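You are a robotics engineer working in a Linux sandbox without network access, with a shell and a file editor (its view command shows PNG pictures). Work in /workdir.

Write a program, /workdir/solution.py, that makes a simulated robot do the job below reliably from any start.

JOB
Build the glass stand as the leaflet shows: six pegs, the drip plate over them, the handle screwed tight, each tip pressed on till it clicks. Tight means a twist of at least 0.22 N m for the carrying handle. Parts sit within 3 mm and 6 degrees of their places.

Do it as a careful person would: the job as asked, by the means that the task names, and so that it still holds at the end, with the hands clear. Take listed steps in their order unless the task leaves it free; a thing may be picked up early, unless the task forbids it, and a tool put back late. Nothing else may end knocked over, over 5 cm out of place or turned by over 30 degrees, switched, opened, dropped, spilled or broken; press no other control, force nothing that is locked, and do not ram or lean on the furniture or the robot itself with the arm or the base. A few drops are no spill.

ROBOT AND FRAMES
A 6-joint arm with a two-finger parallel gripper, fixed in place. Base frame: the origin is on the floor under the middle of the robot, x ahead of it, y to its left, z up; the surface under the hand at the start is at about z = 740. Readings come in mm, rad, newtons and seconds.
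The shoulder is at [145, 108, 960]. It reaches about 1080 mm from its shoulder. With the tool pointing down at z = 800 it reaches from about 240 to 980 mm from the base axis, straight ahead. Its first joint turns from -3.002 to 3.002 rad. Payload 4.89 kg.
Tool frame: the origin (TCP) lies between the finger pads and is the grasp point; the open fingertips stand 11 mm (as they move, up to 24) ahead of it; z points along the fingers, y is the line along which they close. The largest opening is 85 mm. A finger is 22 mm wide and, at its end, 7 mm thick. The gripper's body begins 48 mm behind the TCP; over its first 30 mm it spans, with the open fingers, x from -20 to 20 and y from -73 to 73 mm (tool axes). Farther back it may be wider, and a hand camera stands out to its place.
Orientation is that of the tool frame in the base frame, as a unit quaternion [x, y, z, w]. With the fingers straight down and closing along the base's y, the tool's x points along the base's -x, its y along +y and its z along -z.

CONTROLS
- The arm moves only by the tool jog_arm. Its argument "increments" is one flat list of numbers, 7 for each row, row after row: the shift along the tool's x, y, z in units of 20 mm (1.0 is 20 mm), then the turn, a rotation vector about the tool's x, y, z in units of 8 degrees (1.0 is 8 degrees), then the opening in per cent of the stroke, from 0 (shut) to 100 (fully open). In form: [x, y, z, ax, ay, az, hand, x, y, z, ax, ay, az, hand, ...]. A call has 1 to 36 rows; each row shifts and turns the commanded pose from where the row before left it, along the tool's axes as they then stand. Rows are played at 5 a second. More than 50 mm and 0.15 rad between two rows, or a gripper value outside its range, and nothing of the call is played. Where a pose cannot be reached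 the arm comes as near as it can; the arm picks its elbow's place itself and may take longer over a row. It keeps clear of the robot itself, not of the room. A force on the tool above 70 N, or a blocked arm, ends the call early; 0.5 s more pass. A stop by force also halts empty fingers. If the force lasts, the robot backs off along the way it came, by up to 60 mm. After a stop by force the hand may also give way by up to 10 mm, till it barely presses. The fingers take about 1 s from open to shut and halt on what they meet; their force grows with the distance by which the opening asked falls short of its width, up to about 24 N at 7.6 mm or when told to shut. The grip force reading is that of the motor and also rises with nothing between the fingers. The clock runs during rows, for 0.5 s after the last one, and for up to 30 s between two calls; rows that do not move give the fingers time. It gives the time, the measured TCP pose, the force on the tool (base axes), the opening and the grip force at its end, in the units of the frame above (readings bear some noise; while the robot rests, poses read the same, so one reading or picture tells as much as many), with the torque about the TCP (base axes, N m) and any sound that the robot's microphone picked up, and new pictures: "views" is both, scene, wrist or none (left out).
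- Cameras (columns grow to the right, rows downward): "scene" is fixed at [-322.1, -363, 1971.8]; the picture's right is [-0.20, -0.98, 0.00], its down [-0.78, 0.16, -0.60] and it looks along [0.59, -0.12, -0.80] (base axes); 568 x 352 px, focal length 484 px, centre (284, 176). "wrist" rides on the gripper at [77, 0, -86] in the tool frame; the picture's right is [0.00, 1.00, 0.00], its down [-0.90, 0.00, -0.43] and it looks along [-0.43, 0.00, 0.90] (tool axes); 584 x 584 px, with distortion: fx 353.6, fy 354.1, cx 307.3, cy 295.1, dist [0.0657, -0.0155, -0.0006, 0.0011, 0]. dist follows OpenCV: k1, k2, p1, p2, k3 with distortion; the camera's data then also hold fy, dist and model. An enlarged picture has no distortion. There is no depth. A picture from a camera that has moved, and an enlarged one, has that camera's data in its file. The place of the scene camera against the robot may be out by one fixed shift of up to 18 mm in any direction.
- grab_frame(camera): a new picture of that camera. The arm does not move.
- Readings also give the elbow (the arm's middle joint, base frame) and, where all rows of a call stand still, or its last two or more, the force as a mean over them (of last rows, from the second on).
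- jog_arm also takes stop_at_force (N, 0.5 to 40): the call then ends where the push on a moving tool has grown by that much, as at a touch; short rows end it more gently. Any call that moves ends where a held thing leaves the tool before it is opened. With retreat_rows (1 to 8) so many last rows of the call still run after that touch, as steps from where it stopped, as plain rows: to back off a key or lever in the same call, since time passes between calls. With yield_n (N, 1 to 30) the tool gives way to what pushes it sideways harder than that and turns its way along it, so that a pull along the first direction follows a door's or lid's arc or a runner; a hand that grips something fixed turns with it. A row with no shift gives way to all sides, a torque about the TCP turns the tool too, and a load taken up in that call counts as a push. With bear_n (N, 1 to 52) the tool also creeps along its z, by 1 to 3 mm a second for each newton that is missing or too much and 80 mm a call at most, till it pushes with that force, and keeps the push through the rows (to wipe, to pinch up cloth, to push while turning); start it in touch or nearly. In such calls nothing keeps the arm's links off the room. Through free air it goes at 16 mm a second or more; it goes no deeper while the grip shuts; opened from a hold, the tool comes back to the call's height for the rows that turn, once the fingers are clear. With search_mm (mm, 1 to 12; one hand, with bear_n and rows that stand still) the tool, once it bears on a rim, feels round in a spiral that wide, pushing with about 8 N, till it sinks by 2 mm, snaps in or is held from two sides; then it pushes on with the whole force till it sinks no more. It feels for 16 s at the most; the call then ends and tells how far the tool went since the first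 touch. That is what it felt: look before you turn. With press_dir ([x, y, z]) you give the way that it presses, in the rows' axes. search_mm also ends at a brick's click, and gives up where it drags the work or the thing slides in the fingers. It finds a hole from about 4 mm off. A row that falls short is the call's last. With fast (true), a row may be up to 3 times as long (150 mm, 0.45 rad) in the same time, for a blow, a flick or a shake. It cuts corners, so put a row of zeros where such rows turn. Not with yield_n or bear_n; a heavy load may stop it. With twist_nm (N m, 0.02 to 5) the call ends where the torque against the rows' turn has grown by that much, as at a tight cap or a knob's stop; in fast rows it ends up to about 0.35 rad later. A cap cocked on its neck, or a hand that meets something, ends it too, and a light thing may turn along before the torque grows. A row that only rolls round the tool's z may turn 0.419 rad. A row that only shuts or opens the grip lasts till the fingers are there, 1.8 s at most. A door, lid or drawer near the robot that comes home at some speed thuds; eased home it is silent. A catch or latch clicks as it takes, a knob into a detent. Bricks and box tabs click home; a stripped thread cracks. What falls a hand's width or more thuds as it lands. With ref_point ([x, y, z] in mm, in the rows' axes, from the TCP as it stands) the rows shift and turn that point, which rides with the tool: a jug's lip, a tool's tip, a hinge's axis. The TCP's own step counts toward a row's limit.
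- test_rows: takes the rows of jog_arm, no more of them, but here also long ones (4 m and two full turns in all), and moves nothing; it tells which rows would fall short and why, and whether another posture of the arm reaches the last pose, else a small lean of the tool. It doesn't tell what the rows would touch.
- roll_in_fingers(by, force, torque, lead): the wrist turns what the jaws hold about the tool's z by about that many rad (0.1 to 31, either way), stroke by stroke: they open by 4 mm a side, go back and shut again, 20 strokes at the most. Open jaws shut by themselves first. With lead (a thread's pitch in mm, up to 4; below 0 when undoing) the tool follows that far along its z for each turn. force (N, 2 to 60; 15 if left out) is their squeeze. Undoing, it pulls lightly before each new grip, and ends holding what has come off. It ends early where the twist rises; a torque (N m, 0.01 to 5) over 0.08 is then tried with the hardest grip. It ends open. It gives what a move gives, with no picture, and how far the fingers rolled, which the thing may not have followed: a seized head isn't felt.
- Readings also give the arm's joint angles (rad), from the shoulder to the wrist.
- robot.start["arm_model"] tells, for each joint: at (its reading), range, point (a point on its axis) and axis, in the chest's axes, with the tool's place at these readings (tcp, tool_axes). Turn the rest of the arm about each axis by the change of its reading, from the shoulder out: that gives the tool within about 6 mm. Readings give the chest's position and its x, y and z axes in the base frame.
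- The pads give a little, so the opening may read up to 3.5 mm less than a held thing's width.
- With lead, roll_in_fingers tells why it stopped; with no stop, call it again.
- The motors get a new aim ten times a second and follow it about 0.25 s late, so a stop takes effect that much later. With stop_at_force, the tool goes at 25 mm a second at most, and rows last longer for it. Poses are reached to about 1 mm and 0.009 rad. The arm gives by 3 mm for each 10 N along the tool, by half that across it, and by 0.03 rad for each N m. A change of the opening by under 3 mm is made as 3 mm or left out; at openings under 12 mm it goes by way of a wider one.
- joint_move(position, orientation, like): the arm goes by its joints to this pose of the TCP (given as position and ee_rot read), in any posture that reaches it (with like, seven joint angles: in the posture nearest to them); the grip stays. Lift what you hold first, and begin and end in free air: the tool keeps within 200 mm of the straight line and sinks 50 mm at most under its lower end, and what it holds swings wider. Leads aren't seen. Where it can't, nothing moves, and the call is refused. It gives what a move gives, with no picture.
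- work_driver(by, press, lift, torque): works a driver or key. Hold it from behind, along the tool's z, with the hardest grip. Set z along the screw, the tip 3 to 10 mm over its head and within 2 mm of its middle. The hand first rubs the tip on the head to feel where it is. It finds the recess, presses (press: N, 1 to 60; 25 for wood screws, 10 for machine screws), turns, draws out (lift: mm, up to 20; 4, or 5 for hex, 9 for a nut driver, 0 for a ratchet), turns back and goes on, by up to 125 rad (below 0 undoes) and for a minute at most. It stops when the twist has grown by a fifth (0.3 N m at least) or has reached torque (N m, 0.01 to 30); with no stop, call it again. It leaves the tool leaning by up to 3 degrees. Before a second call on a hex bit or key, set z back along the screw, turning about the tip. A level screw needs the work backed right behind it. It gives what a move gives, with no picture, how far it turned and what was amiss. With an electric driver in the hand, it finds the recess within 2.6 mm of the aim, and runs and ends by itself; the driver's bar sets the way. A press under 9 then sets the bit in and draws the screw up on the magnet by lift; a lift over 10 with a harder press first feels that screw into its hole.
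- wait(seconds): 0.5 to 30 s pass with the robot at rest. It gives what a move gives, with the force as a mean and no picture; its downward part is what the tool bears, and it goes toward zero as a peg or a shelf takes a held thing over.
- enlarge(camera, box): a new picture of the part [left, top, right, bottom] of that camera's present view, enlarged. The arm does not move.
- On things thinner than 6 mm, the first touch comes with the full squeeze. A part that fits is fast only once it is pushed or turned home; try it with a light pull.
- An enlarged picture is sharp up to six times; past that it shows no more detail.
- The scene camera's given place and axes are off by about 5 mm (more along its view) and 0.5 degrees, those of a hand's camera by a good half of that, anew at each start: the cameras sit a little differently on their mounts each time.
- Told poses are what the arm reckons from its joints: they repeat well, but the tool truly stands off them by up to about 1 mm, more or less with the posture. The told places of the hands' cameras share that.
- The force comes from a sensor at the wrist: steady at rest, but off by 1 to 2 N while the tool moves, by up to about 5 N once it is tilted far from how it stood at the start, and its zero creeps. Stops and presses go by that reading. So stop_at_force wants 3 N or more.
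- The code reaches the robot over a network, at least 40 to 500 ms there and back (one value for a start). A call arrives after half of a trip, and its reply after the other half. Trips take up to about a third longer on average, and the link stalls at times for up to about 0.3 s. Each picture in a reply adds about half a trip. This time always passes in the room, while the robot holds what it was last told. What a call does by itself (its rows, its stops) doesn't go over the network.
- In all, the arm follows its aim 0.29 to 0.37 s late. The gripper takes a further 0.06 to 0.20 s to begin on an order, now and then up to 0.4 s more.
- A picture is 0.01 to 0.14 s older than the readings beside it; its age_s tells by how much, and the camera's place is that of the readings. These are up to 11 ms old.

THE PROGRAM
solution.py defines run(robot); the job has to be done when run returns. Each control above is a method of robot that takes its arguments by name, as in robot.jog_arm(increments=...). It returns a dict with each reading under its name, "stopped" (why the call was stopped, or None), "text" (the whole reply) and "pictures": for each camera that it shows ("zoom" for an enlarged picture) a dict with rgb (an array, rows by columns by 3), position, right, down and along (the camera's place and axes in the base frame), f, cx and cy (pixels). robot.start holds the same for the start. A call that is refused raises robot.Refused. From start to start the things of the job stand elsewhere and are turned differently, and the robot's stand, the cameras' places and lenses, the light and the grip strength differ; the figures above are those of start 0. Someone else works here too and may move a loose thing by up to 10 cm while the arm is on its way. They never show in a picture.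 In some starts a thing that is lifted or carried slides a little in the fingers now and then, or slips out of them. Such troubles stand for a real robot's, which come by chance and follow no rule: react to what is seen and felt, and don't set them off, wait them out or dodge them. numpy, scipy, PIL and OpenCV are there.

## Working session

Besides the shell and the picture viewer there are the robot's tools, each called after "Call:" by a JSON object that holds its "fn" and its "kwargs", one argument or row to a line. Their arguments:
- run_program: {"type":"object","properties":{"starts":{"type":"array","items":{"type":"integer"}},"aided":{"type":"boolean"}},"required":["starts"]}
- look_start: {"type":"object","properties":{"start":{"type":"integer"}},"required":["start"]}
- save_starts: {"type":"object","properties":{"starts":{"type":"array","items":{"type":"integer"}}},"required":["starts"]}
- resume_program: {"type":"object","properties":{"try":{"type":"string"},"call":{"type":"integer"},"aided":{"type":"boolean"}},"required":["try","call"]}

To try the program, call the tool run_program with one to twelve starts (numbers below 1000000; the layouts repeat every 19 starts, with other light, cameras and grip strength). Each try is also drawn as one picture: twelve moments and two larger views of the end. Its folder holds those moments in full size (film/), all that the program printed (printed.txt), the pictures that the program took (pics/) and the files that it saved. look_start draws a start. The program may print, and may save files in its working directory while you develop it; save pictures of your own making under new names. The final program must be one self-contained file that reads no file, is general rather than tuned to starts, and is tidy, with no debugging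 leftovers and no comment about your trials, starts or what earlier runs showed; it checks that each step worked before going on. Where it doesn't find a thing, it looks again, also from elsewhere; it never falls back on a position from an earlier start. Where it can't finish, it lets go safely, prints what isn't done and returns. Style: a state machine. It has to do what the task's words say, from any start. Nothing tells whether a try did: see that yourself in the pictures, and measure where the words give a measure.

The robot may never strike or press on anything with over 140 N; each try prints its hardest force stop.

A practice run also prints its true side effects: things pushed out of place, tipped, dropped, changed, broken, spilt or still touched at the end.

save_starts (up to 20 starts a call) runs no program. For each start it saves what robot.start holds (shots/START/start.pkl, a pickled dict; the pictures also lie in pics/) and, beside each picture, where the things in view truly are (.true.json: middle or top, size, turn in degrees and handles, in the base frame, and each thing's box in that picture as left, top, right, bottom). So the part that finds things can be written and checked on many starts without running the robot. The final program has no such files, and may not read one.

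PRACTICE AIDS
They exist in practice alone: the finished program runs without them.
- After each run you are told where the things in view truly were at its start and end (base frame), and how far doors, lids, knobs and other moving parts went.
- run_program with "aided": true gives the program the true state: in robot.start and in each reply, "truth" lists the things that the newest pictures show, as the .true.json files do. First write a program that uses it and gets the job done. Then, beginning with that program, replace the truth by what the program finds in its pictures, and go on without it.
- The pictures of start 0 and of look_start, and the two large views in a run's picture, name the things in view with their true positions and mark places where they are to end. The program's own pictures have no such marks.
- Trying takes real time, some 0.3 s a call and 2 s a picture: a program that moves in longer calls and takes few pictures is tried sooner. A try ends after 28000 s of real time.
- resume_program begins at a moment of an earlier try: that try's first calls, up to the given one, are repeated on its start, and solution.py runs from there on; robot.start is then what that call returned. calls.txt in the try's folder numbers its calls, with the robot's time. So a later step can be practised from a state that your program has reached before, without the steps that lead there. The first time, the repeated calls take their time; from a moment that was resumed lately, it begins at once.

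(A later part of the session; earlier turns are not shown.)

```bash
cd /workdir; ls; cat build.sh; wc -l src/*.py; cat src/a_head.py src/b_view.py
```

```text
__pycache__
build.sh
dev.py
ed.py
exp.sh
fin.py
lay.py
lg.sh
lib0.py
lib1.py
m1.png
m2.png
mc.py
montage.py
mounts.pkl
old
pics
runs
shots
solution.py
src
start0
t1.py
t10.py
t2.py
t3.py
t30.py
t31.py
t32.py
t33.py
t34.py
t35.py
t36.py
t37.py
t38.py
t4.py
t40.py
t41.py
t42.py
t43.py
t44.py
t45.py
t46.py
t47.py
t5.py
t50.py
t51.py
t52.py
t53.py
t54.py
t55.py
t56.py
t57.py
t58.py
t6.py
t60.py
t61.py
t62.py
t63.py
t64.py
t65.py
t66.py
t67.py
t68.py
t69.py
t7.py
t8.py
t9.py
v1.png
vis0.py
#!/bin/bash
cd /workdir
if [ "$1" = final ]; then cat src/[a-y]_*.py > solution.py; else cat src/[a-z]_*.py > solution.py; fi
python3 -m py_compile solution.py && wc -l solution.py
  137 src/a_head.py
  285 src/b_view.py
  214 src/c_hand.py
  232 src/e_survey.py
  348 src/f_plan.py
  482 src/g_job.py
   84 src/z_dev.py
 1782 total
"""Builds the glass stand: six pegs, the drip plate, the handle, six tips.

Lengths are in mm, angles in rad, and places in the robot's base frame.
"""
import contextlib
import copy
import itertools
import math
from dataclasses import dataclass, replace
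from enum import Enum

import cv2
import numpy as np
from scipy import ndimage
from scipy.optimize import least_squares
from scipy.spatial.distance import cdist
from scipy.spatial.transform import Rotation

UP = np.array([0.0, 0.0, 1.0])
SIXTH = math.pi / 3
NOMINAL_TABLE = 740.0

# The kit.
BASE_RADIUS, BASE_HEIGHT, HOLE_CIRCLE, STUD_HEIGHT = 110.0, 22.0, 90.0, 62.0
PEG_LENGTH, PEG_FOOT, PEG_SPIGOT, PEG_COLLAR, PEG_RADIUS = 137.0, 5.0, 17.0, 21.0, 5.0
PEG_TOP, HOLDER_PITCH = PEG_FOOT + PEG_LENGTH, 50.0
PLATE_RADIUS, PLATE_FLOOR, PLATE_HEIGHT, PLATE_SEAT, HUB_RADIUS = 108.0, 4.0, 24.0, 26.0, 18.0
HANDLE_LENGTH, KNOB_MIDDLE, KNOB_RADIUS, SHAFT_RADIUS = 151.0, 138.0, 18.0, 7.0
HANDLE_SEAT, THREAD_LENGTH = PLATE_SEAT + PLATE_HEIGHT, 5.0
TIP_RADIUS, TIP_HEIGHT, TIP_SEAT = 12.5, 21.0, 127.5
LEAFLET_WIDTH, LEAFLET_DEPTH, LEAFLET_HEIGHT = 420.0, 193.0, 265.0


class Trouble(Exception):
    """A step did not go as it should."""


class NoWay(Trouble):
    """The arm has no clear way to where it should go, and has not moved."""


# ---------------------------------------------------------------- geometry

def heading(angle):
    return np.array([math.cos(angle), math.sin(angle), 0.0])


def bearing(vector):
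    return math.atan2(vector[1], vector[0])


def wrap(angle, period=2 * math.pi):
    return (angle + period / 2) % period - period / 2


def at_height(point, z):
    return np.array([point[0], point[1], z], float)


def apart(a, b):
    """The horizontal distance between two places."""
    return math.hypot(a[0] - b[0], a[1] - b[1])


def unit(vector):
    return np.asarray(vector, float) / np.linalg.norm(vector)


def turn(vector):
    return Rotation.from_rotvec(np.array(vector, float)).as_matrix()


def turn_of(matrix):
    return Rotation.from_matrix(matrix).as_rotvec()


@dataclass
class Pose:
    """A frame: its origin p and its axes, the columns of R."""
    p: np.ndarray
    R: np.ndarray

    @staticmethod
    def upright(point, yaw=0.0):
        return Pose(np.array(point, float), turn(UP * yaw))

    @staticmethod
    def along(point, axis):
        """A frame whose z is the given axis and whose y is level."""
        z = unit(axis)
        y = np.cross(UP, z)
        y = unit(y) if np.linalg.norm(y) > 1e-6 else np.array([0.0, 1.0, 0.0])
        return Pose(np.array(point, float), np.column_stack([np.cross(y, z), y, z]))

    @property
    def axis(self):
        return self.R[:, 2]

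    @property
    def yaw(self):
        return bearing(self.R[:, 0])

    @property
    def lean(self):
        return math.acos(np.clip(self.R[2, 2], -1, 1))

    def at(self, height):
        return self.p + self.axis * height

    def apply(self, points):
        return np.asarray(points, float) @ self.R.T + self.p

    def inverse(self):
        return Pose(-self.p @ self.R, self.R.T)

    def __matmul__(self, other):
        return Pose(self.apply(other.p), self.R @ other.R)

    def nudged(self, change, pivot=(0, 0, 0)):
        """Shifted by change[:3] and turned about a pivot by change[3:], in its own axes."""
        spin = turn(change[3:])
        return self @ Pose(change[:3] + pivot - spin @ pivot, spin)


def ring(radius, height, centre=(0, 0), count=36):
    angles = np.linspace(0, 2 * math.pi, count, endpoint=False)
    return np.column_stack([centre[0] + radius * np.cos(angles),
                            centre[1] + radius * np.sin(angles), np.full(count, float(height))])


def lathe(*profile, count=36):
    """The points of a round body from its (radius, height) profile."""
    return np.vstack([ring(radius, height, count=count) for radius, height in profile])


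HOLES = ring(HOLE_CIRCLE, 0, count=6)
CORNERS = np.array(list(itertools.product((-1.0, 1.0), repeat=3)))


# ---------------------------------------------------------------- pictures

class View:
    """A picture with its camera, and maps of what its pixels look like."""

    def __init__(self, picture, mount=None, hidden=()):
        axes = np.array([picture["right"], picture["down"], picture["along"]], float).T
        u, _, vt = np.linalg.svd(axes)
        self.told = Pose(np.array(picture["position"], float), u @ vt)
        self.remount(np.zeros(6) if mount is None else mount)
        self.focal = np.array([picture["f"], picture.get("fy", picture["f"])], float)
        self.centre = np.array([picture["cx"], picture["cy"]], float) - 0.5
        self.dist = np.array(picture.get("dist", np.zeros(5)), float)

        rgb = cv2.GaussianBlur(np.asarray(picture["rgb"], np.float32), (0, 0), 0.7) + 6
        red, green, blue = np.moveaxis(rgb, 2, 0)
        self.free = np.ones(red.shape, np.uint8)
        for body in hidden:
            self.hide(body)
        warm, cool, light = np.log(red / blue), np.log(green / red), rgb.mean(2)
        wood = (warm > 0.4) & (cool > -0.55) & (light > 45) & (self.free > 0)
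        if wood.sum() < 2000:
            wood = (warm >= np.percentile(warm, 99))
        light = light / np.median(light[wood])
        pale = np.median(warm[wood]) - warm
        cool = cool - np.median(cool[wood])
        foreign = np.clip((pale - 0.22) / 0.25, 0, 1)
        teal = np.clip((cool - 0.62) / 0.3, 0, 1)
        self.maps = {
            "light": light,
            "pale": pale * np.minimum(light, 1),
            "green": (green - red) / np.median(red[wood] - green[wood] + 8),
            "foreign": foreign,
            "teal": teal,
            "dark": foreign * (1 - teal) * np.clip((1.0 - light) / 0.2, 0, 1),
            "black": foreign * (1 - teal) * np.clip((0.8 - light) / 0.15, 0, 1),
            "white": foreign * np.clip((light - 1.15) / 0.2, 0, 1),
            "grey": foreign * (1 - teal),
        }

    def copy(self):
        """The same view with a mask of its own."""
        twin = copy.copy(self)
        twin.free = self.free.copy()
        return twin

    def remount(self, mount):
        self.mount = mount
        self.camera = self.told.nudged(mount)

    def hide(self, body):
        """Marks the pixels that a convex body covers as unusable."""
        local = self.camera.inverse().apply(body)
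        local[:, 2] = np.maximum(local[:, 2], 5)
        pixels = local[:, :2] / local[:, 2:] * self.focal + self.centre
        cv2.fillConvexPoly(self.free, cv2.convexHull(np.rint(pixels).astype(np.int32)), 0)

    def hide_part(self, kind, pose):
        for piece in kind.shape:
            if piece.solid:
                self.hide(pose.apply((piece.points[:, None] + 2 * CORNERS).reshape(-1, 3)))

    def project(self, points):
        local = (np.asarray(points, float) - self.camera.p) @ self.camera.R
        depth = np.maximum(local[..., 2], 1e-3)
        x, y = local[..., 0] / depth, local[..., 1] / depth
        k1, k2, p1, p2, k3 = self.dist
        r2 = np.minimum(x * x + y * y, 2.0)
        gain = 1 + r2 * (k1 + r2 * (k2 + r2 * k3))
        return np.stack([x * gain + 2 * p1 * x * y + p2 * (r2 + 2 * x * x),
                         y * gain + p1 * (r2 + 2 * y * y) + 2 * p2 * x * y], -1) * self.focal + self.centre

    def read(self, name, pixels):
        """A map's values at these pixels, and which of them can be seen."""
        where = [np.clip(pixels[..., 1], -9, 9999), np.clip(pixels[..., 0], -9, 9999)]
        return (ndimage.map_coordinates(self.maps[name], where, order=1, mode="nearest"),
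                ndimage.map_coordinates(self.free, where, order=0, mode="constant") > 0)

    def sample(self, name, points):
        return self.read(name, self.project(points))


def share(views, name, points, otherwise=math.nan):
    """The mean of a map over those of the points that are seen, unless few of them are."""
    values, seen = (np.concatenate(part) for part in zip(*(view.sample(name, points) for view in views)))
    return float(values[seen].mean()) if seen.sum() >= 0.3 * len(points) else otherwise


@dataclass
class Piece:
    """A convex piece of a part, or a mark on it, and the maps that show its outline.

    sense says whether they fall (+1), rise (-1) or merely change (0) on the way out, and rough
    how far the true outline may stray from this one.
    """
    points: np.ndarray
    feature: str
    sense: int
    count: int = 32
    rough: float = 0.0
    solid: bool = True


def mark(points, feature, sense, count):
    return Piece(points, feature, sense, count, solid=False)


def outline(view, pose, pieces):
    """For each piece, points on its visible outline: in the part's frame, in the picture, and their normals."""
    hulls = []
    for piece in pieces:
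        pixels = view.project(pose.apply(piece.points)).astype(np.float32)
        order = cv2.convexHull(pixels, returnPoints=False).ravel()
        if len(order) >= 3:
            hulls.append((piece, pixels[order], piece.points[order]))
    for piece, pixels, points in hulls:
        sides = np.roll(pixels, -1, 0) - pixels
        lengths = np.linalg.norm(sides, axis=1) + 1e-9
        ends = np.cumsum(lengths)
        stops = (np.arange(piece.count) + 0.5) * ends[-1] / piece.count
        side = np.searchsorted(ends, stops)
        part = (1 - (ends[side] - stops) / lengths[side])[:, None]
        local = points[side] * (1 - part) + np.roll(points, -1, 0)[side] * part
        normals = sides[side, ::-1] * [1, -1] / lengths[side, None]
        spots = view.project(pose.apply(local))
        bare = np.ones(piece.count, bool)
        for other, cover, _ in hulls:
            if other is not piece and other.solid and piece.solid:
                bare &= [cv2.pointPolygonTest(cover, tuple(spot), True) < -1.5 for spot in spots]
        yield piece, local[bare], spots[bare], normals[bare]


def find_edges(view, piece, spots, normals, span):
    """Along each normal: the offset of the best edge within span pixels, its strength, and whether it is seen."""
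    offsets = np.arange(-span - 1.5, span + 1.51, 0.5)
    pixels = spots[:, None] + offsets[None, :, None] * normals[:, None]
    slope = 0
    for name in piece.feature.split("+"):
        values, seen = view.read(name, pixels)
        fall = (values[:, :-4] - values[:, 4:]) / 2
        slope = slope + (fall * piece.sense if piece.sense else np.abs(fall))
    offsets = offsets[2:-2]
    best = 1 + np.argmax((slope * np.exp(-0.5 * (offsets / (1.2 * span)) ** 2))[:, 1:-1], axis=1)
    before, peak, after = (slope[np.arange(len(best)), best + k] for k in (-1, 0, 1))
    shift = 0.25 * (before - after) / np.minimum(before - 2 * peak + after, -1e-6)
    return offsets[best] + np.clip(shift, -0.5, 0.5), peak, seen.all(axis=1)


NARROW, USUAL, WIDE = (5, 3, 2), (8, 5, 3, 2), (12, 8, 5, 3, 2)


def fit_part(views, pieces, guess, doubt, pivot=0.0, spans=USUAL, mount_doubt=(0,) * 6):
    """Lays a part's outline on the edges in the views.

    doubt says how far the guess may be off along and about each of its own axes; it turns about the
    point at height pivot. spans are the pixels within which edges are sought, round by round.
    With mount_doubt the camera's seat on the hand is fitted too and left in the views.
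    Returns the pose and the share of the outline in view that lies on edges.
    """
    doubt = np.array([*doubt, *mount_doubt], float)
    loose = doubt > 0

    def posed(x):
        change = np.zeros(12)
        change[loose] = x * doubt[loose]
        if loose[6:].any():
            for view in views:
                view.remount(change[6:])
        return guess.nudged(change[:6], UP * pivot)

    def misses(x, edges):
        pose = posed(x)
        return np.concatenate([((view.project(pose.apply(local)) - marks) * normals).sum(1)
                               for view, local, marks, normals, *_ in edges])

    x = np.zeros(loose.sum())
    for span in spans:
        edges = []
        for view in views:
            found = []
            for piece, local, spots, normals in outline(view, posed(x), pieces):
                stray = piece.rough * view.focal[0] / np.linalg.norm(guess.apply(piece.points[0]) - view.camera.p)
                offset, strength, seen = find_edges(view, piece, spots, normals, span + stray)
                marks = spots + offset[:, None] * normals
                found.append([a[seen] for a in (local, marks, normals, strength, np.full(len(seen), stray))])
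            if found:
                edges.append((view, *(np.concatenate(column) for column in zip(*found))))
        if sum(len(edge[1]) for edge in edges) < 12:
            return guess, 0.0
        strength, stray = (np.concatenate([edge[k] for edge in edges]) for k in (4, 5))
        weight, scale = np.clip(strength / 0.06, 0, 1), max(0.6, span / 4) + stray / 2

        def cost(x):
            miss = misses(x, edges) / scale
            return np.concatenate([weight * miss / (1 + miss ** 2) ** 0.4, x])

        x = least_squares(cost, x, max_nfev=15).x
    return posed(x), float(np.mean((np.abs(misses(x, edges)) < 1.2 + stray) & (weight > 0.4)))


BASE_SHAPE = [Piece(lathe((BASE_RADIUS - 0.3, 0), (BASE_RADIUS - 0.3, BASE_HEIGHT - 1), count=120), "pale", 1, 100),
              mark(ring(16.1, PLATE_SEAT), "light", 1, 40)] + [
    mark(ring(5.6, BASE_HEIGHT - 2, hole), "light", -1, 16) for hole in HOLES]
PLATE_SHAPE = [Piece(lathe((PLATE_RADIUS - 1, 0), (PLATE_RADIUS, 8), count=120), "pale+light", 1, 60),
               mark(ring(4.3, PLATE_HEIGHT), "light", -1, 20)] + [
    mark(ring(5.9, PLATE_FLOOR, hole), "light", -1, 20) for hole in HOLES]
PEG_SHAPE = [Piece(lathe((8.9, PEG_SPIGOT), (8.9, PEG_COLLAR)), "pale+light", 0, 36),
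             Piece(lathe((4.9, PEG_COLLAR), (4.9, PEG_LENGTH - 8), (2.8, PEG_LENGTH)), "pale+light", 0, 36),
             mark(ring(2.9, PEG_LENGTH), "pale+light", 1, 24)]
HANDLE_SHAPE = [Piece(lathe((16, 1.5), (16, 4), (SHAFT_RADIUS, 14)), "pale+light", 0, 32),
                Piece(lathe((6.5, 20), (6.5, 128)), "pale+light", 0, 24, rough=0.5),
                Piece(lathe((15.5, 128), (KNOB_RADIUS, 130.5), (KNOB_RADIUS, 148.5), (15.5, HANDLE_LENGTH)),
                      "light", -1, 64, rough=0.9)]
TIP_SHAPE = [Piece(lathe((10.5, 0), (12.45, 2), (12.45, 13.4), (11.85, 16.5), (10, 19.1), (7.4, 21), (4.3, 21.5)),
                   "green+light", 0, 48)]


def rod_balls(radius, low, high):
    """Balls (x, y, z, radius) that fill an upright rod."""
    heights = np.linspace(low + radius, high - radius, max(1, round((high - low) / radius / 1.5)))
    return np.array([(0, 0, z, radius) for z in heights], float)


def disc_balls(radius, low, high):
    """Balls that fill a level disc."""
    size = (high - low) / 2
    pitch = max(1.3 * size, 9)
    circles = np.linspace(0, radius - size, 1 + math.ceil((radius - size) / pitch))
    middles = np.vstack([ring(r, low + size, count=1 + int(2 * math.pi * r / pitch)) for r in circles])
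    return np.column_stack([middles, np.full(len(middles), size)])


def moved(balls, pose):
    return np.column_stack([pose.apply(balls[:, :3]), balls[:, 3]])


@dataclass(eq=False)
class Kind:
    """A kind of part. Its frame has z along its axis and the origin at its foot.

    It is known by its outline, of which at least least_fit must show, and by the look of a patch on it.
    """
    name: str
    length: float
    radius: float
    shape: list
    least_fit: float
    look: str
    patch: np.ndarray
    balls: np.ndarray

    def likeness(self, views, pose):
        """How much the patch of a part in this pose looks as it should; nan if it is hidden."""
        return share(views, self.look, pose.apply(self.patch))


BASE = Kind("base", BASE_HEIGHT, BASE_RADIUS, BASE_SHAPE, 0.5, "dark", ring(55, BASE_HEIGHT - 2),
            np.vstack([disc_balls(BASE_RADIUS, 0, BASE_HEIGHT), rod_balls(4, BASE_HEIGHT, STUD_HEIGHT)]))
PEG = Kind("peg", PEG_LENGTH, 9, PEG_SHAPE, 0.52, "grey", ring(7, PEG_COLLAR),
           np.vstack([rod_balls(PEG_RADIUS, 0, PEG_LENGTH), disc_balls(9, PEG_SPIGOT - 1, PEG_COLLAR + 1)]))
PLATE = Kind("drip plate", PLATE_HEIGHT, PLATE_RADIUS, PLATE_SHAPE, 0.5, "white", ring(55, PLATE_FLOOR),
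             np.vstack([disc_balls(PLATE_RADIUS, 0, 8), disc_balls(HUB_RADIUS, 8, PLATE_HEIGHT)]))
HANDLE = Kind("handle", HANDLE_LENGTH, 17, HANDLE_SHAPE, 0.4, "dark", ring(6, KNOB_MIDDLE),
              np.vstack([disc_balls(16, 0, 8), rod_balls(SHAFT_RADIUS, 4, 130), disc_balls(19, 127, HANDLE_LENGTH)]))
TIP = Kind("tip", TIP_HEIGHT, TIP_RADIUS, TIP_SHAPE, 0.5, "teal", ring(5, 14), disc_balls(TIP_RADIUS, 0, TIP_HEIGHT))


@dataclass(eq=False)
class Thing:
    kind: Kind
    pose: Pose

    @property
    def balls(self):
        return moved(self.kind.balls, self.pose)

    @property
    def middle(self):
        return self.pose.at(self.kind.length / 2)

    @property
    def upright(self):
        return self.pose.lean < 0.5
```

```bash
cd /workdir; cat src/c_hand.py src/e_survey.py
```

```text
# ---------------------------------------------------------------- the hand and the arm

STROKE, LINK_RADIUS, REACH = 85.0, 52.0, 1120.0
GRIP_GIVE, ARM_GIVE = 7.0, 0.3


def fingertip(width):
    """How far the fingertips stand ahead of the TCP at this opening."""
    return math.sqrt(57.5 ** 2 - (width / 2 - 5.5) ** 2) - 33


def box(x, y, z):
    """The middle and the half size of a box, from its three ranges."""
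    low, high = np.sort(np.array([x, y, z], float), axis=1).T
    return np.array([(low + high) / 2, (high - low) / 2])


def hand_boxes(width):
    """The hand in the tool frame: the pads first, the body and the camera last."""
    tip, half = fingertip(width), width / 2
    finger = [(11, half + 8, tip - 20, tip), (12, half + 13, tip - 38, tip - 20), (14, half + 24, tip - 46, tip - 38),
              (20, min(half + 32, 73), tip - 60, tip - 46), (20, 62 + width / 7.5, -95, tip - 60)]
    return np.array([box((-x, x), (side * half, side * outer), (back, front))
                     for x, outer, back, front in finger for side in (1, -1)]
                    + [box((-20, 20), (-43, 43), (-78, -55)), box((-38, 38), (-43, 43), (-152, -76)),
                       box((-61, -38), (-25, 25), (-136, -80)), box((36, 102), (-22, 22), (-137, -71))])


def hand_cover(width):
    """The bodies that hide part of the wrist picture, in the tool frame."""
    return [middle + CORNERS * (half + [1, 0, 1]) for middle, half in hand_boxes(width)[:-3]]


@dataclass(eq=False)
class Stance:
    """A pose of the tool: fingers down, tilted about the jaws' line, banked sideways, and turned by yaw.

    The hand's camera looks towards yaw. Yaw is not wrapped, so it also tells how far the wrist is wound.
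    """
    p: np.ndarray
    yaw: float
    tilt: float = 0.0
    bank: float = 0.0

    @property
    def angles(self):
        return np.array([self.yaw, self.tilt, self.bank])

    @property
    def pose(self):
        (cy, ct, cb), (sy, st, sb) = np.cos(self.angles), np.sin(self.angles)
        leaning = np.array([[-ct, 0, -st], [-sb * st, cb, sb * ct], [cb * st, sb, -cb * ct]])
        return Pose(self.p, np.array([[cy, -sy, 0], [sy, cy, 0], [0, 0, 1]]) @ leaning)

    def shifted(self, by):
        return replace(self, p=self.p + by)

    def raised(self, by):
        return self.shifted(UP * by)

    def at_height(self, z):
        return self.raised(z - self.p[2])

    def line_to(self, goal, length, angle, eased=False):
        """The stances on the way to the goal, at most a length and an angle apart."""
        shift, swing = goal.p - self.p, goal.angles - self.angles
        count = max(np.linalg.norm(shift) / length, np.linalg.norm(swing) / angle)
        parts = np.linspace(0, 1, 1 + max(1, math.ceil(count * (1.5 if eased else 1))))[1:]
        if eased:
            parts = parts * parts * (3 - 2 * parts)
        return [Stance(self.p + shift * part, *(self.angles + swing * part)) for part in parts]


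class Linkage:
    """The arm's joints and links, to tell what it reaches and where its wrist then is."""

    def __init__(self, start, stance):
        model = start["arm_model"]
        chest = Pose(np.array(start["chest position"], float), np.array(start["chest axes"], float).T)
        used = np.linalg.norm(model["axis"], axis=1) > 0.5
        self.rest, self.limits = np.array(model["at"])[used], np.array(model["range"])[used]
        self.points = chest.apply(np.array(model["point"])[used])
        self.axes = np.array([unit(chest.R @ axis) for axis in np.array(model["axis"])[used]])
        self.tool = chest @ Pose(np.array(model["tcp"], float), np.array(model["tool_axes"], float).T)
        self.stance = stance

    def forward(self, angles):
        spin, shift = np.tile(np.eye(3), (len(angles), 1, 1)), np.zeros((len(angles), 3))
        points, axes = [], []
        for point, axis, change in zip(self.points, self.axes, (angles - self.rest).T):
            points.append(spin @ point + shift)
            axes.append(spin @ axis)
            spin = spin @ turn(np.outer(change, axis))
            shift = points[-1] - spin @ point
        return np.stack(points, 1), np.stack(axes, 1), spin @ self.tool.p + shift, spin @ self.tool.R

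    def solve(self, stances):
        """Which of the stances are in easy reach, and for each the balls that fill the forearm and the wrist."""
        places, frames = np.array([s.p for s in stances]), np.array([s.pose.R for s in stances])
        swing = np.array([wrap(bearing(s.p) - bearing(self.stance.p)) for s in stances])
        angles = np.tile(self.rest, (len(stances), 1))
        angles[:, 0] += swing
        angles[:, 5] += swing - np.array([s.yaw - self.stance.yaw for s in stances])
        for _ in range(14):
            points, axes, tcp, tool = self.forward(angles)
            miss = np.hstack([(places - tcp) / 300, turn_of(frames @ tool.transpose(0, 2, 1))])
            rates = np.concatenate([np.cross(axes, tcp[:, None] - points) / 300, axes], 2)
            step = np.linalg.solve(rates @ rates.transpose(0, 2, 1) + 1e-3 * np.eye(6), rates @ miss[..., None])[..., 0]
            angles += step / np.maximum(1, np.abs(step).max(1, keepdims=True) / 0.35)
        free = (angles > self.limits[:, 0] + 0.1) & (angles < self.limits[:, 1] - 0.1)
        bent = np.abs(np.sin(angles[:, 4])) > 0.65
        wrist = points[:, 5] + axes[:, 5] * ((points[:, 4] - points[:, 5]) * axes[:, 5]).sum(1, keepdims=True)
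        chain = [points[:, 2], points[:, 3], points[:, 4], wrist, points[:, 5] - 35 * tool[:, :, 2]]
        middles = np.hstack([np.linspace(a, b, count, axis=1) for a, b, count in zip(chain, chain[1:], (12, 4, 4, 3))])
        balls = np.dstack([middles, np.full(middles.shape[:2], LINK_RADIUS)])
        return free.all(1) & bent & (np.abs(miss).max(1) < 0.005), balls


class Arm:
    """The robot's controls, in stances."""

    def __init__(self, robot):
        self.robot = robot
        self.mount = np.zeros(6)
        self.clicks = 0
        self.take(robot.start)
        self.opening = min(self.width, STROKE)
        self.resume()
        self.linkage = Linkage(robot.start, self.stance)

    def take(self, reply):
        self.reply = reply
        self.tool = Pose(np.array(reply["position"], float), Rotation.from_quat(reply["ee_rot"]).as_matrix())
        self.width = reply["grip_width"]
        self.push, self.twist = reply["contact_force"][2], reply["wrist_torque"][2]
        self.clicks += any(line.startswith("heard") and ("snap" in line or "click" in line)
                           for line in reply["text"].splitlines())

    def resume(self):
        """Goes on from where the tool is, wherever it was sent."""
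        frame, joints = self.tool.R, self.reply["joint angles"]
        wound = joints[0] - joints[-1]
        self.aim = self.tool
        self.stance = Stance(self.tool.p, wound + wrap(math.atan2(-frame[0, 1], frame[1, 1]) - wound),
                             math.atan2(frame[2, 0], -frame[2, 2]), math.asin(frame[2, 1]))

    def ease_off(self):
        """Gives way upwards till the tool no longer presses on anything."""
        for _ in range(5):
            self.resume()
            if self.push < 7:
                break
            self.play([self.stance.raised(ARM_GIVE * self.push)] * 2)

    def increments(self, stances):
        rows, last = [], self.aim
        for stance in stances:
            step, last = last.inverse() @ stance.pose, stance.pose
            rows += [*step.p / 20, *turn_of(step.R) / math.radians(8), 100 * self.opening / STROKE]
        return [float(number) for number in rows]

    def play(self, stances, **options):
        """Plays a row for each stance. Returns why that was stopped, if it was."""
        for first in range(0, len(stances), 36):
            batch = stances[first:first + 36]
            self.take(self.robot.jog_arm(increments=self.increments(batch), **options))
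            self.stance, self.aim = batch[-1], batch[-1].pose
            if self.reply["stopped"]:
                self.resume()
                return self.reply["stopped"]
        return None

    def can_follow(self, goals):
        stances = [s for a, b in zip([self.stance] + goals, goals) for s in a.line_to(b, 160, 0.6)]
        return "would fall short" not in self.robot.test_rows(increments=self.increments(stances[:36]))["text"][:20]

    def move(self, *goals, pace=1.0):
        """Goes through free air, coming to rest at each goal."""
        stances = [stance for start, goal in zip((self.stance, *goals), goals)
                   for stance in start.line_to(goal, 44 * pace, 0.135, eased=True) + [goal]]
        stopped = self.play(stances)
        lag = self.aim.inverse() @ self.tool
        if stopped or np.linalg.norm(lag.p) > 8 or np.linalg.norm(turn_of(lag.R)) > 0.04:
            self.resume()
            raise Trouble(f"the arm did not get where it was sent ({stopped or 'out of reach'})")
        self.aim = self.aim.nudged(0.3 * np.concatenate([lag.p, turn_of(lag.R)]))

    def settle(self, goal, point):
        """Goes to a stance, and corrects it till a point of the tool's frame is right above where it should be."""
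        self.move(goal, pace=0.6)
        for _ in range(2):
            miss = at_height(goal.pose.apply(point) - self.tool.apply(point), 0)
            if np.linalg.norm(miss) > 0.45:
                self.play([self.stance.shifted(miss)] * 2)

    def feel(self, z, force=5, step=4):
        """Lowers the TCP to this height, or till it meets something. Returns whether it did."""
        return bool(self.play(self.stance.line_to(self.stance.at_height(z), step, 1), stop_at_force=force))

    def bear(self, force, rows=4, **options):
        """Pushes straight down."""
        self.play([self.stance] * rows, bear_n=force, press_dir=[float(x) for x in -UP @ self.aim.R], **options)

    def set_opening(self, opening):
        self.opening = opening
        self.play([self.stance] * 2)

    def look(self, camera="wrist"):
        picture = self.robot.grab_frame(camera=camera)["pictures"][camera]
        if camera == "scene":
            return View(picture)
        return View(picture, self.mount, [self.tool.apply(body) for body in hand_cover(self.width)])


# ---------------------------------------------------------------- the table from above

class Grid:
    """A square of the table seen from straight above, put together from several views."""

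    def __init__(self, centre, half, cell):
        steps = np.arange(-half, half + 1, cell, dtype=float)
        self.cell = cell
        self.x, self.y = np.meshgrid(centre[0] + steps, centre[1] + steps)

    def cut(self, views, name, z):
        """What each view shows of a map in the level plane at z: the values, and where they are seen."""
        points = np.dstack([self.x, self.y, np.full(self.x.shape, float(z))])
        values, seen = (np.array(part) for part in zip(*(view.sample(name, points) for view in views)))
        return values * seen, seen

    def distance(self, point):
        return np.hypot(self.x - point[0], self.y - point[1])

    def places(self, mask):
        return np.column_stack([self.x[mask], self.y[mask]])

    def disc(self, outer, inner=-1):
        steps = np.arange(-int(outer / self.cell), int(outer / self.cell) + 1) * self.cell
        radius = np.hypot(*np.meshgrid(steps, steps))
        return ((radius <= outer) & (radius > inner)).astype(np.uint8)

    def mean(self, cut, outer, inner=-1, least=0.6):
        """A cut's mean over a disc or a ring round each cell; nan where too little of that is seen."""
        kernel = self.disc(outer, inner) / self.disc(outer, inner).sum()
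        total, count = (cv2.filter2D(layer.sum(0, dtype=np.float32), -1, kernel, borderType=cv2.BORDER_CONSTANT)
                        for layer in cut)
        return np.where(count > least, total / np.maximum(count, least), np.nan)

    def peaks(self, score, least, spacing, most):
        """The best cells of a score that lie apart, as (x, y)."""
        score, found = np.nan_to_num(score, nan=-9.0), []
        while len(found) < most and score.max() > least:
            best = np.unravel_index(score.argmax(), score.shape)
            found.append(np.array([self.x[best], self.y[best]]))
            score[self.distance(found[-1]) < spacing] = -9
        return found


def wheel_spots(views, grid, table, kind):
    """Places where the base or the drip plate may lie on bare wood."""
    face = table + kind.patch[0, 2]
    inside = grid.mean(grid.cut(views, kind.look, face), kind.radius - 3)
    around = grid.mean(grid.cut(views, "foreign", face), kind.radius + 25, kind.radius + 3, least=0.4)
    return grid.peaks(inside - around, 0.3, kind.radius, 3)


def find_wheel(views, grid, table, kind):
    """The pose of the base or of the drip plate, with its x towards a hole, or None.

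    Its height is left free in the fit, as that takes up an error in the camera's place.
    """
    holes = np.vstack([ring(3, kind.patch[0, 2], hole, 6) for hole in HOLES])
    for spot in wheel_spots(views, grid, table, kind):
        rim, _ = fit_part(views, kind.shape[:1], Pose.upright(at_height(spot, table)), (8, 8, 4, 0, 0, 0),
                          spans=(12, 8, 5))
        guess = min((Pose.upright(rim.p, yaw) for yaw in np.linspace(0, SIXTH, 30, endpoint=False)),
                    key=lambda pose: share(views, "light", pose.apply(holes), otherwise=9))
        pose, quality = fit_part(views, kind.shape, guess, (4, 4, 4, 0, 0, 0.05))
        if quality > kind.least_fit:
            return Pose(at_height(pose.p, table), pose.R)
    return None


def find_wood(views, grid, table):
    """The cells where bare wood is seen, and how far each cell lies inside the table's edge."""
    foreign, seen = grid.cut(views, "foreign", table)
    wood = cv2.morphologyEx((seen & (foreign < 0.3)).any(0).astype(np.uint8), cv2.MORPH_OPEN, grid.disc(8))
    labels, count = ndimage.label(wood)
    if not count:
        raise Trouble("the table is not in view")
    wood = labels == 1 + np.argmax(np.bincount(labels.ravel())[1:])
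    top = cv2.fillConvexPoly(np.zeros(wood.shape, np.uint8), cv2.convexHull(np.argwhere(wood)[:, ::-1].copy()), 1)
    return wood, ndimage.distance_transform_edt(np.pad(top, 1))[1:-1, 1:-1] * grid.cell


def find_leaflet(views, grid, table, unknown, base):
    """The leaflet's corners (front foot, ridge and back foot, for either side) among the unknown cells, or None."""
    white = grid.mean(grid.cut(views, "white", table), 6) > 0.3
    labels, count = ndimage.label(cv2.morphologyEx(unknown.astype(np.uint8), cv2.MORPH_OPEN, grid.disc(25)))
    sizes = ndimage.sum(white, labels, 1 + np.arange(count)) * grid.cell ** 2
    if not count or sizes.max() < 4000:
        return None
    cells = grid.places(labels == 1 + sizes.argmax())

    def front(angle):
        depth = cells @ heading(angle)[:2]
        return cells[depth < depth.min() + 12]

    angle = max(bearing(cells.mean(0) - base[:2]) + np.linspace(-0.9, 0.9, 120), key=lambda a: len(front(a)))
    back, side = heading(angle), heading(angle + math.pi / 2)
    depth, across = (front(angle) @ back[:2]).min(), front(angle) @ side[:2]
    half = max(np.ptp(across) + 24, LEAFLET_WIDTH) / 2
    middle = (across.min() + across.max()) / 2
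    profile = [(0, 0), (LEAFLET_DEPTH - 8, LEAFLET_HEIGHT), (LEAFLET_DEPTH, 0)]
    return np.array([[back * (depth + behind) + side * end + UP * (table + height) for behind, height in profile]
                     for end in (middle - half, middle + half)])


def leaflet_balls(corners):
    sides = [np.vstack([np.linspace(foot, ridge, 20), np.linspace(ridge, heel, 10), np.linspace(heel, foot, 8)])
             for foot, ridge, heel in corners]
    middles = np.linspace(*sides, 24).reshape(-1, 3)
    return np.column_stack([middles, np.full(len(middles), 5.0)])


def holder_balls(places, table):
    """The block that the pegs are delivered in, from the places where they stood."""
    middle, size, angle = cv2.minAreaRect(np.array([place[:2] for place in places], np.float32))
    xs, ys = (np.linspace(-1, 1, 2 + int(side / 12 + 3)) * (side / 2 + 18) for side in size)
    balls = np.array([(x, y, BASE_HEIGHT / 2, BASE_HEIGHT / 2) for x in xs for y in ys])
    return moved(balls, Pose.upright(at_height(middle, table), math.radians(angle)))


def fit_resting(views, kind, guess, spans=USUAL):
    """Fits a part that stands or lies at the guess's height. It takes several views to tell a rod's slope."""
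    if guess.lean < 0.5:
        doubt = (4, 4, 0, 0, 0, 0.05 * (kind is PLATE))
    elif kind is TIP:
        doubt = (0, 5, 5, 0.3, 0, 0)
    else:
        doubt = (3, 5, 8, 0.1, 0.06, 0) if len(views) > 1 else (0, 5, 8, 0.1, 0, 0)
    return fit_part(views, kind.shape, guess, doubt, kind.length / 2, spans)


def fit_tip(views, place, table):
    """Fits a tip at about this place: standing or, if that is clearly better, on its side."""
    pose, quality = fit_resting(views, TIP, Pose.upright(at_height(place, table)), NARROW)
    if not 0.3 < quality < 0.9:
        return pose, quality
    guesses = [Pose.along(at_height(pose.p, table + TIP_RADIUS) - axis * TIP_HEIGHT / 2, axis)
               for axis in ring(1, 0, count=10)]
    lying = max((fit_resting(views, TIP, guess, NARROW) for guess in guesses), key=lambda fit: fit[1])
    return lying if lying[1] > quality + 0.1 else (pose, quality)


def best_fits(kind, fits):
    """The things that these fits show, the surest first, each of them once."""
    found = []
    for pose, quality in sorted(fits, key=lambda fit: -fit[1]):
        thing = Thing(kind, pose)
        if quality > kind.least_fit and all(apart(thing.middle, other.middle) > 18 for other in found):
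            found.append(thing)
    return found


def blob(views, grid, look, z, radius, gap):
    """How well each cell shows a small disc of this look at height z."""
    return grid.mean(grid.cut(views, look, z), radius) - grid.mean(grid.cut(views, look, z), gap + 8, gap)


def find_standing_pegs(views, grid, foot, allowed):
    """The pegs that stand with their feet at about this height."""
    collars = np.clip(blob(views, grid, "grey", foot + PEG_COLLAR, 8, 14), 0, 1)
    tops = ndimage.maximum_filter(np.nan_to_num(blob(views, grid, "grey", foot + PEG_LENGTH, 3, 7)), 3)
    spots = grid.peaks(np.sqrt(collars * np.clip(tops, 0, 1)) * allowed, 0.3, 20, 10)
    return best_fits(PEG, [fit_resting(views, PEG, Pose.upright(at_height(spot, foot)), NARROW) for spot in spots])


def rod_guesses(grid, shine, length, z, allowed):
    """Poses in which a rod may lie level with its axis at height z, from a map of what shines at that height."""
    layers = [np.nan_to_num(shine, nan=unseen).astype(np.float32) for unseen in (0.2, 0.5, 0.5)]
    steps = np.arange(-int(70 / grid.cell), int(70 / grid.cell) + 1) * grid.cell
    x, y = np.meshgrid(steps, steps)
    angles, scores = np.linspace(0, math.pi, 40, endpoint=False), []
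    for angle in angles:
        along, across = x * math.cos(angle) + y * math.sin(angle), y * math.cos(angle) - x * math.sin(angle)
        strips = [((np.abs(along) < half) & (np.abs(across - offset) < 3.5)).astype(np.float32)
                  for half, offset in ((length / 2 - 2, 0), (35, -14), (35, 14))]
        rod, left, right = (cv2.filter2D(layer, -1, strip / strip.sum()) for layer, strip in zip(layers, strips))
        scores.append(rod - np.maximum(left, right))
    guesses = []
    for spot in grid.peaks(np.max(scores, axis=0) * allowed, 0.25, 45, 6):
        axis = heading(angles[np.argmax(np.array(scores)[:, grid.distance(spot) < 0.1])])
        guesses.append(Pose.along(at_height(spot, z) - axis * length / 2, axis))
    return guesses


def fit_lying_peg(views, guess):
    """Fits a lying peg in the view that best shows its collar, by which its foot is told from its top."""
    heights, fits = np.arange(-40.0, PEG_LENGTH + 40), []
    for view in views:
        rod, _ = fit_part([view], PEG.shape[1:2], guess, (0, 4, 0, 0.06, 0, 0), PEG_LENGTH / 2)
        left, middle, right = (np.multiply(*view.sample("grey", rod.apply([(0, y, z) for z in heights])))
                               for y in (-6.8, 0, 6.8))
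        ears = np.minimum(left, right)
        score = (ears - np.maximum(np.roll(ears, 6), np.roll(ears, -6))) * ndimage.uniform_filter1d(middle, 25)
        collar = heights[score.argmax()]
        axis = at_height(rod.axis, 0) * np.sign(PEG_LENGTH / 2 - collar + 0.1) - 0.035 * UP
        fits.append((Pose.along(rod.at(collar) - axis * (PEG_SPIGOT + PEG_COLLAR) / 2, axis), score.max()))
    return max(fits, key=lambda fit: fit[1])


def find_lying_pegs(views, grid, table, allowed):
    z = table + PEG_RADIUS + 3
    values, seen = grid.cut(views, "grey", z)
    shine = np.where(seen, ndimage.maximum_filter(values, (1, 3, 3)), 1).min(0)
    guesses = rod_guesses(grid, np.where(seen.sum(0) > 1, shine, np.nan), PEG_LENGTH, z, allowed)
    return best_fits(PEG, [fit_lying_peg(views, guess) for guess in guesses])


def shaft_score(views, pose):
    """How much a lying handle's shaft stands out from what is on either side of it, next to the knob."""
    def strip(*offsets):
        return share(views, "grey", pose.apply([(0, y, z) for y in offsets for z in range(60, 118, 5)]), otherwise=0)

    return strip(-4, 0, 4) - max(strip(-14), strip(14))


def find_handles(views, grid, table, allowed):
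    """Looks for the black knob, on top of a standing handle or on the table with the shaft going off from it."""
    def knobs(z):
        return [at_height(spot, z) for spot in grid.peaks(blob(views, grid, "black", z, 12, 25) * allowed, 0.3, 30, 4)]

    guesses = [Pose.upright(at_height(knob, table)) for knob in knobs(table + KNOB_MIDDLE)]
    guesses += [max((Pose.along(knob - axis * KNOB_MIDDLE, axis) for axis in ring(1, 0, count=120)),
                    key=lambda pose: shaft_score(views, pose)) for knob in knobs(table + KNOB_RADIUS)]
    fits = [fit_resting(views, HANDLE, guess, spans) for guess in guesses for spans in (NARROW, WIDE)]
    return best_fits(HANDLE, [(pose, quality) for pose, quality in fits if HANDLE.likeness(views, pose) > 0.6
                              and (pose.lean < 0.5 or shaft_score(views, pose) > 0.4)])


def find_tips(views, grid, table, allowed):
    spots = grid.peaks(grid.mean(grid.cut(views, "teal", table + TIP_HEIGHT / 2), 8) * allowed, 0.5, 22, 9)
    return best_fits(TIP, [fit_tip(views, spot, table) for spot in spots])
```

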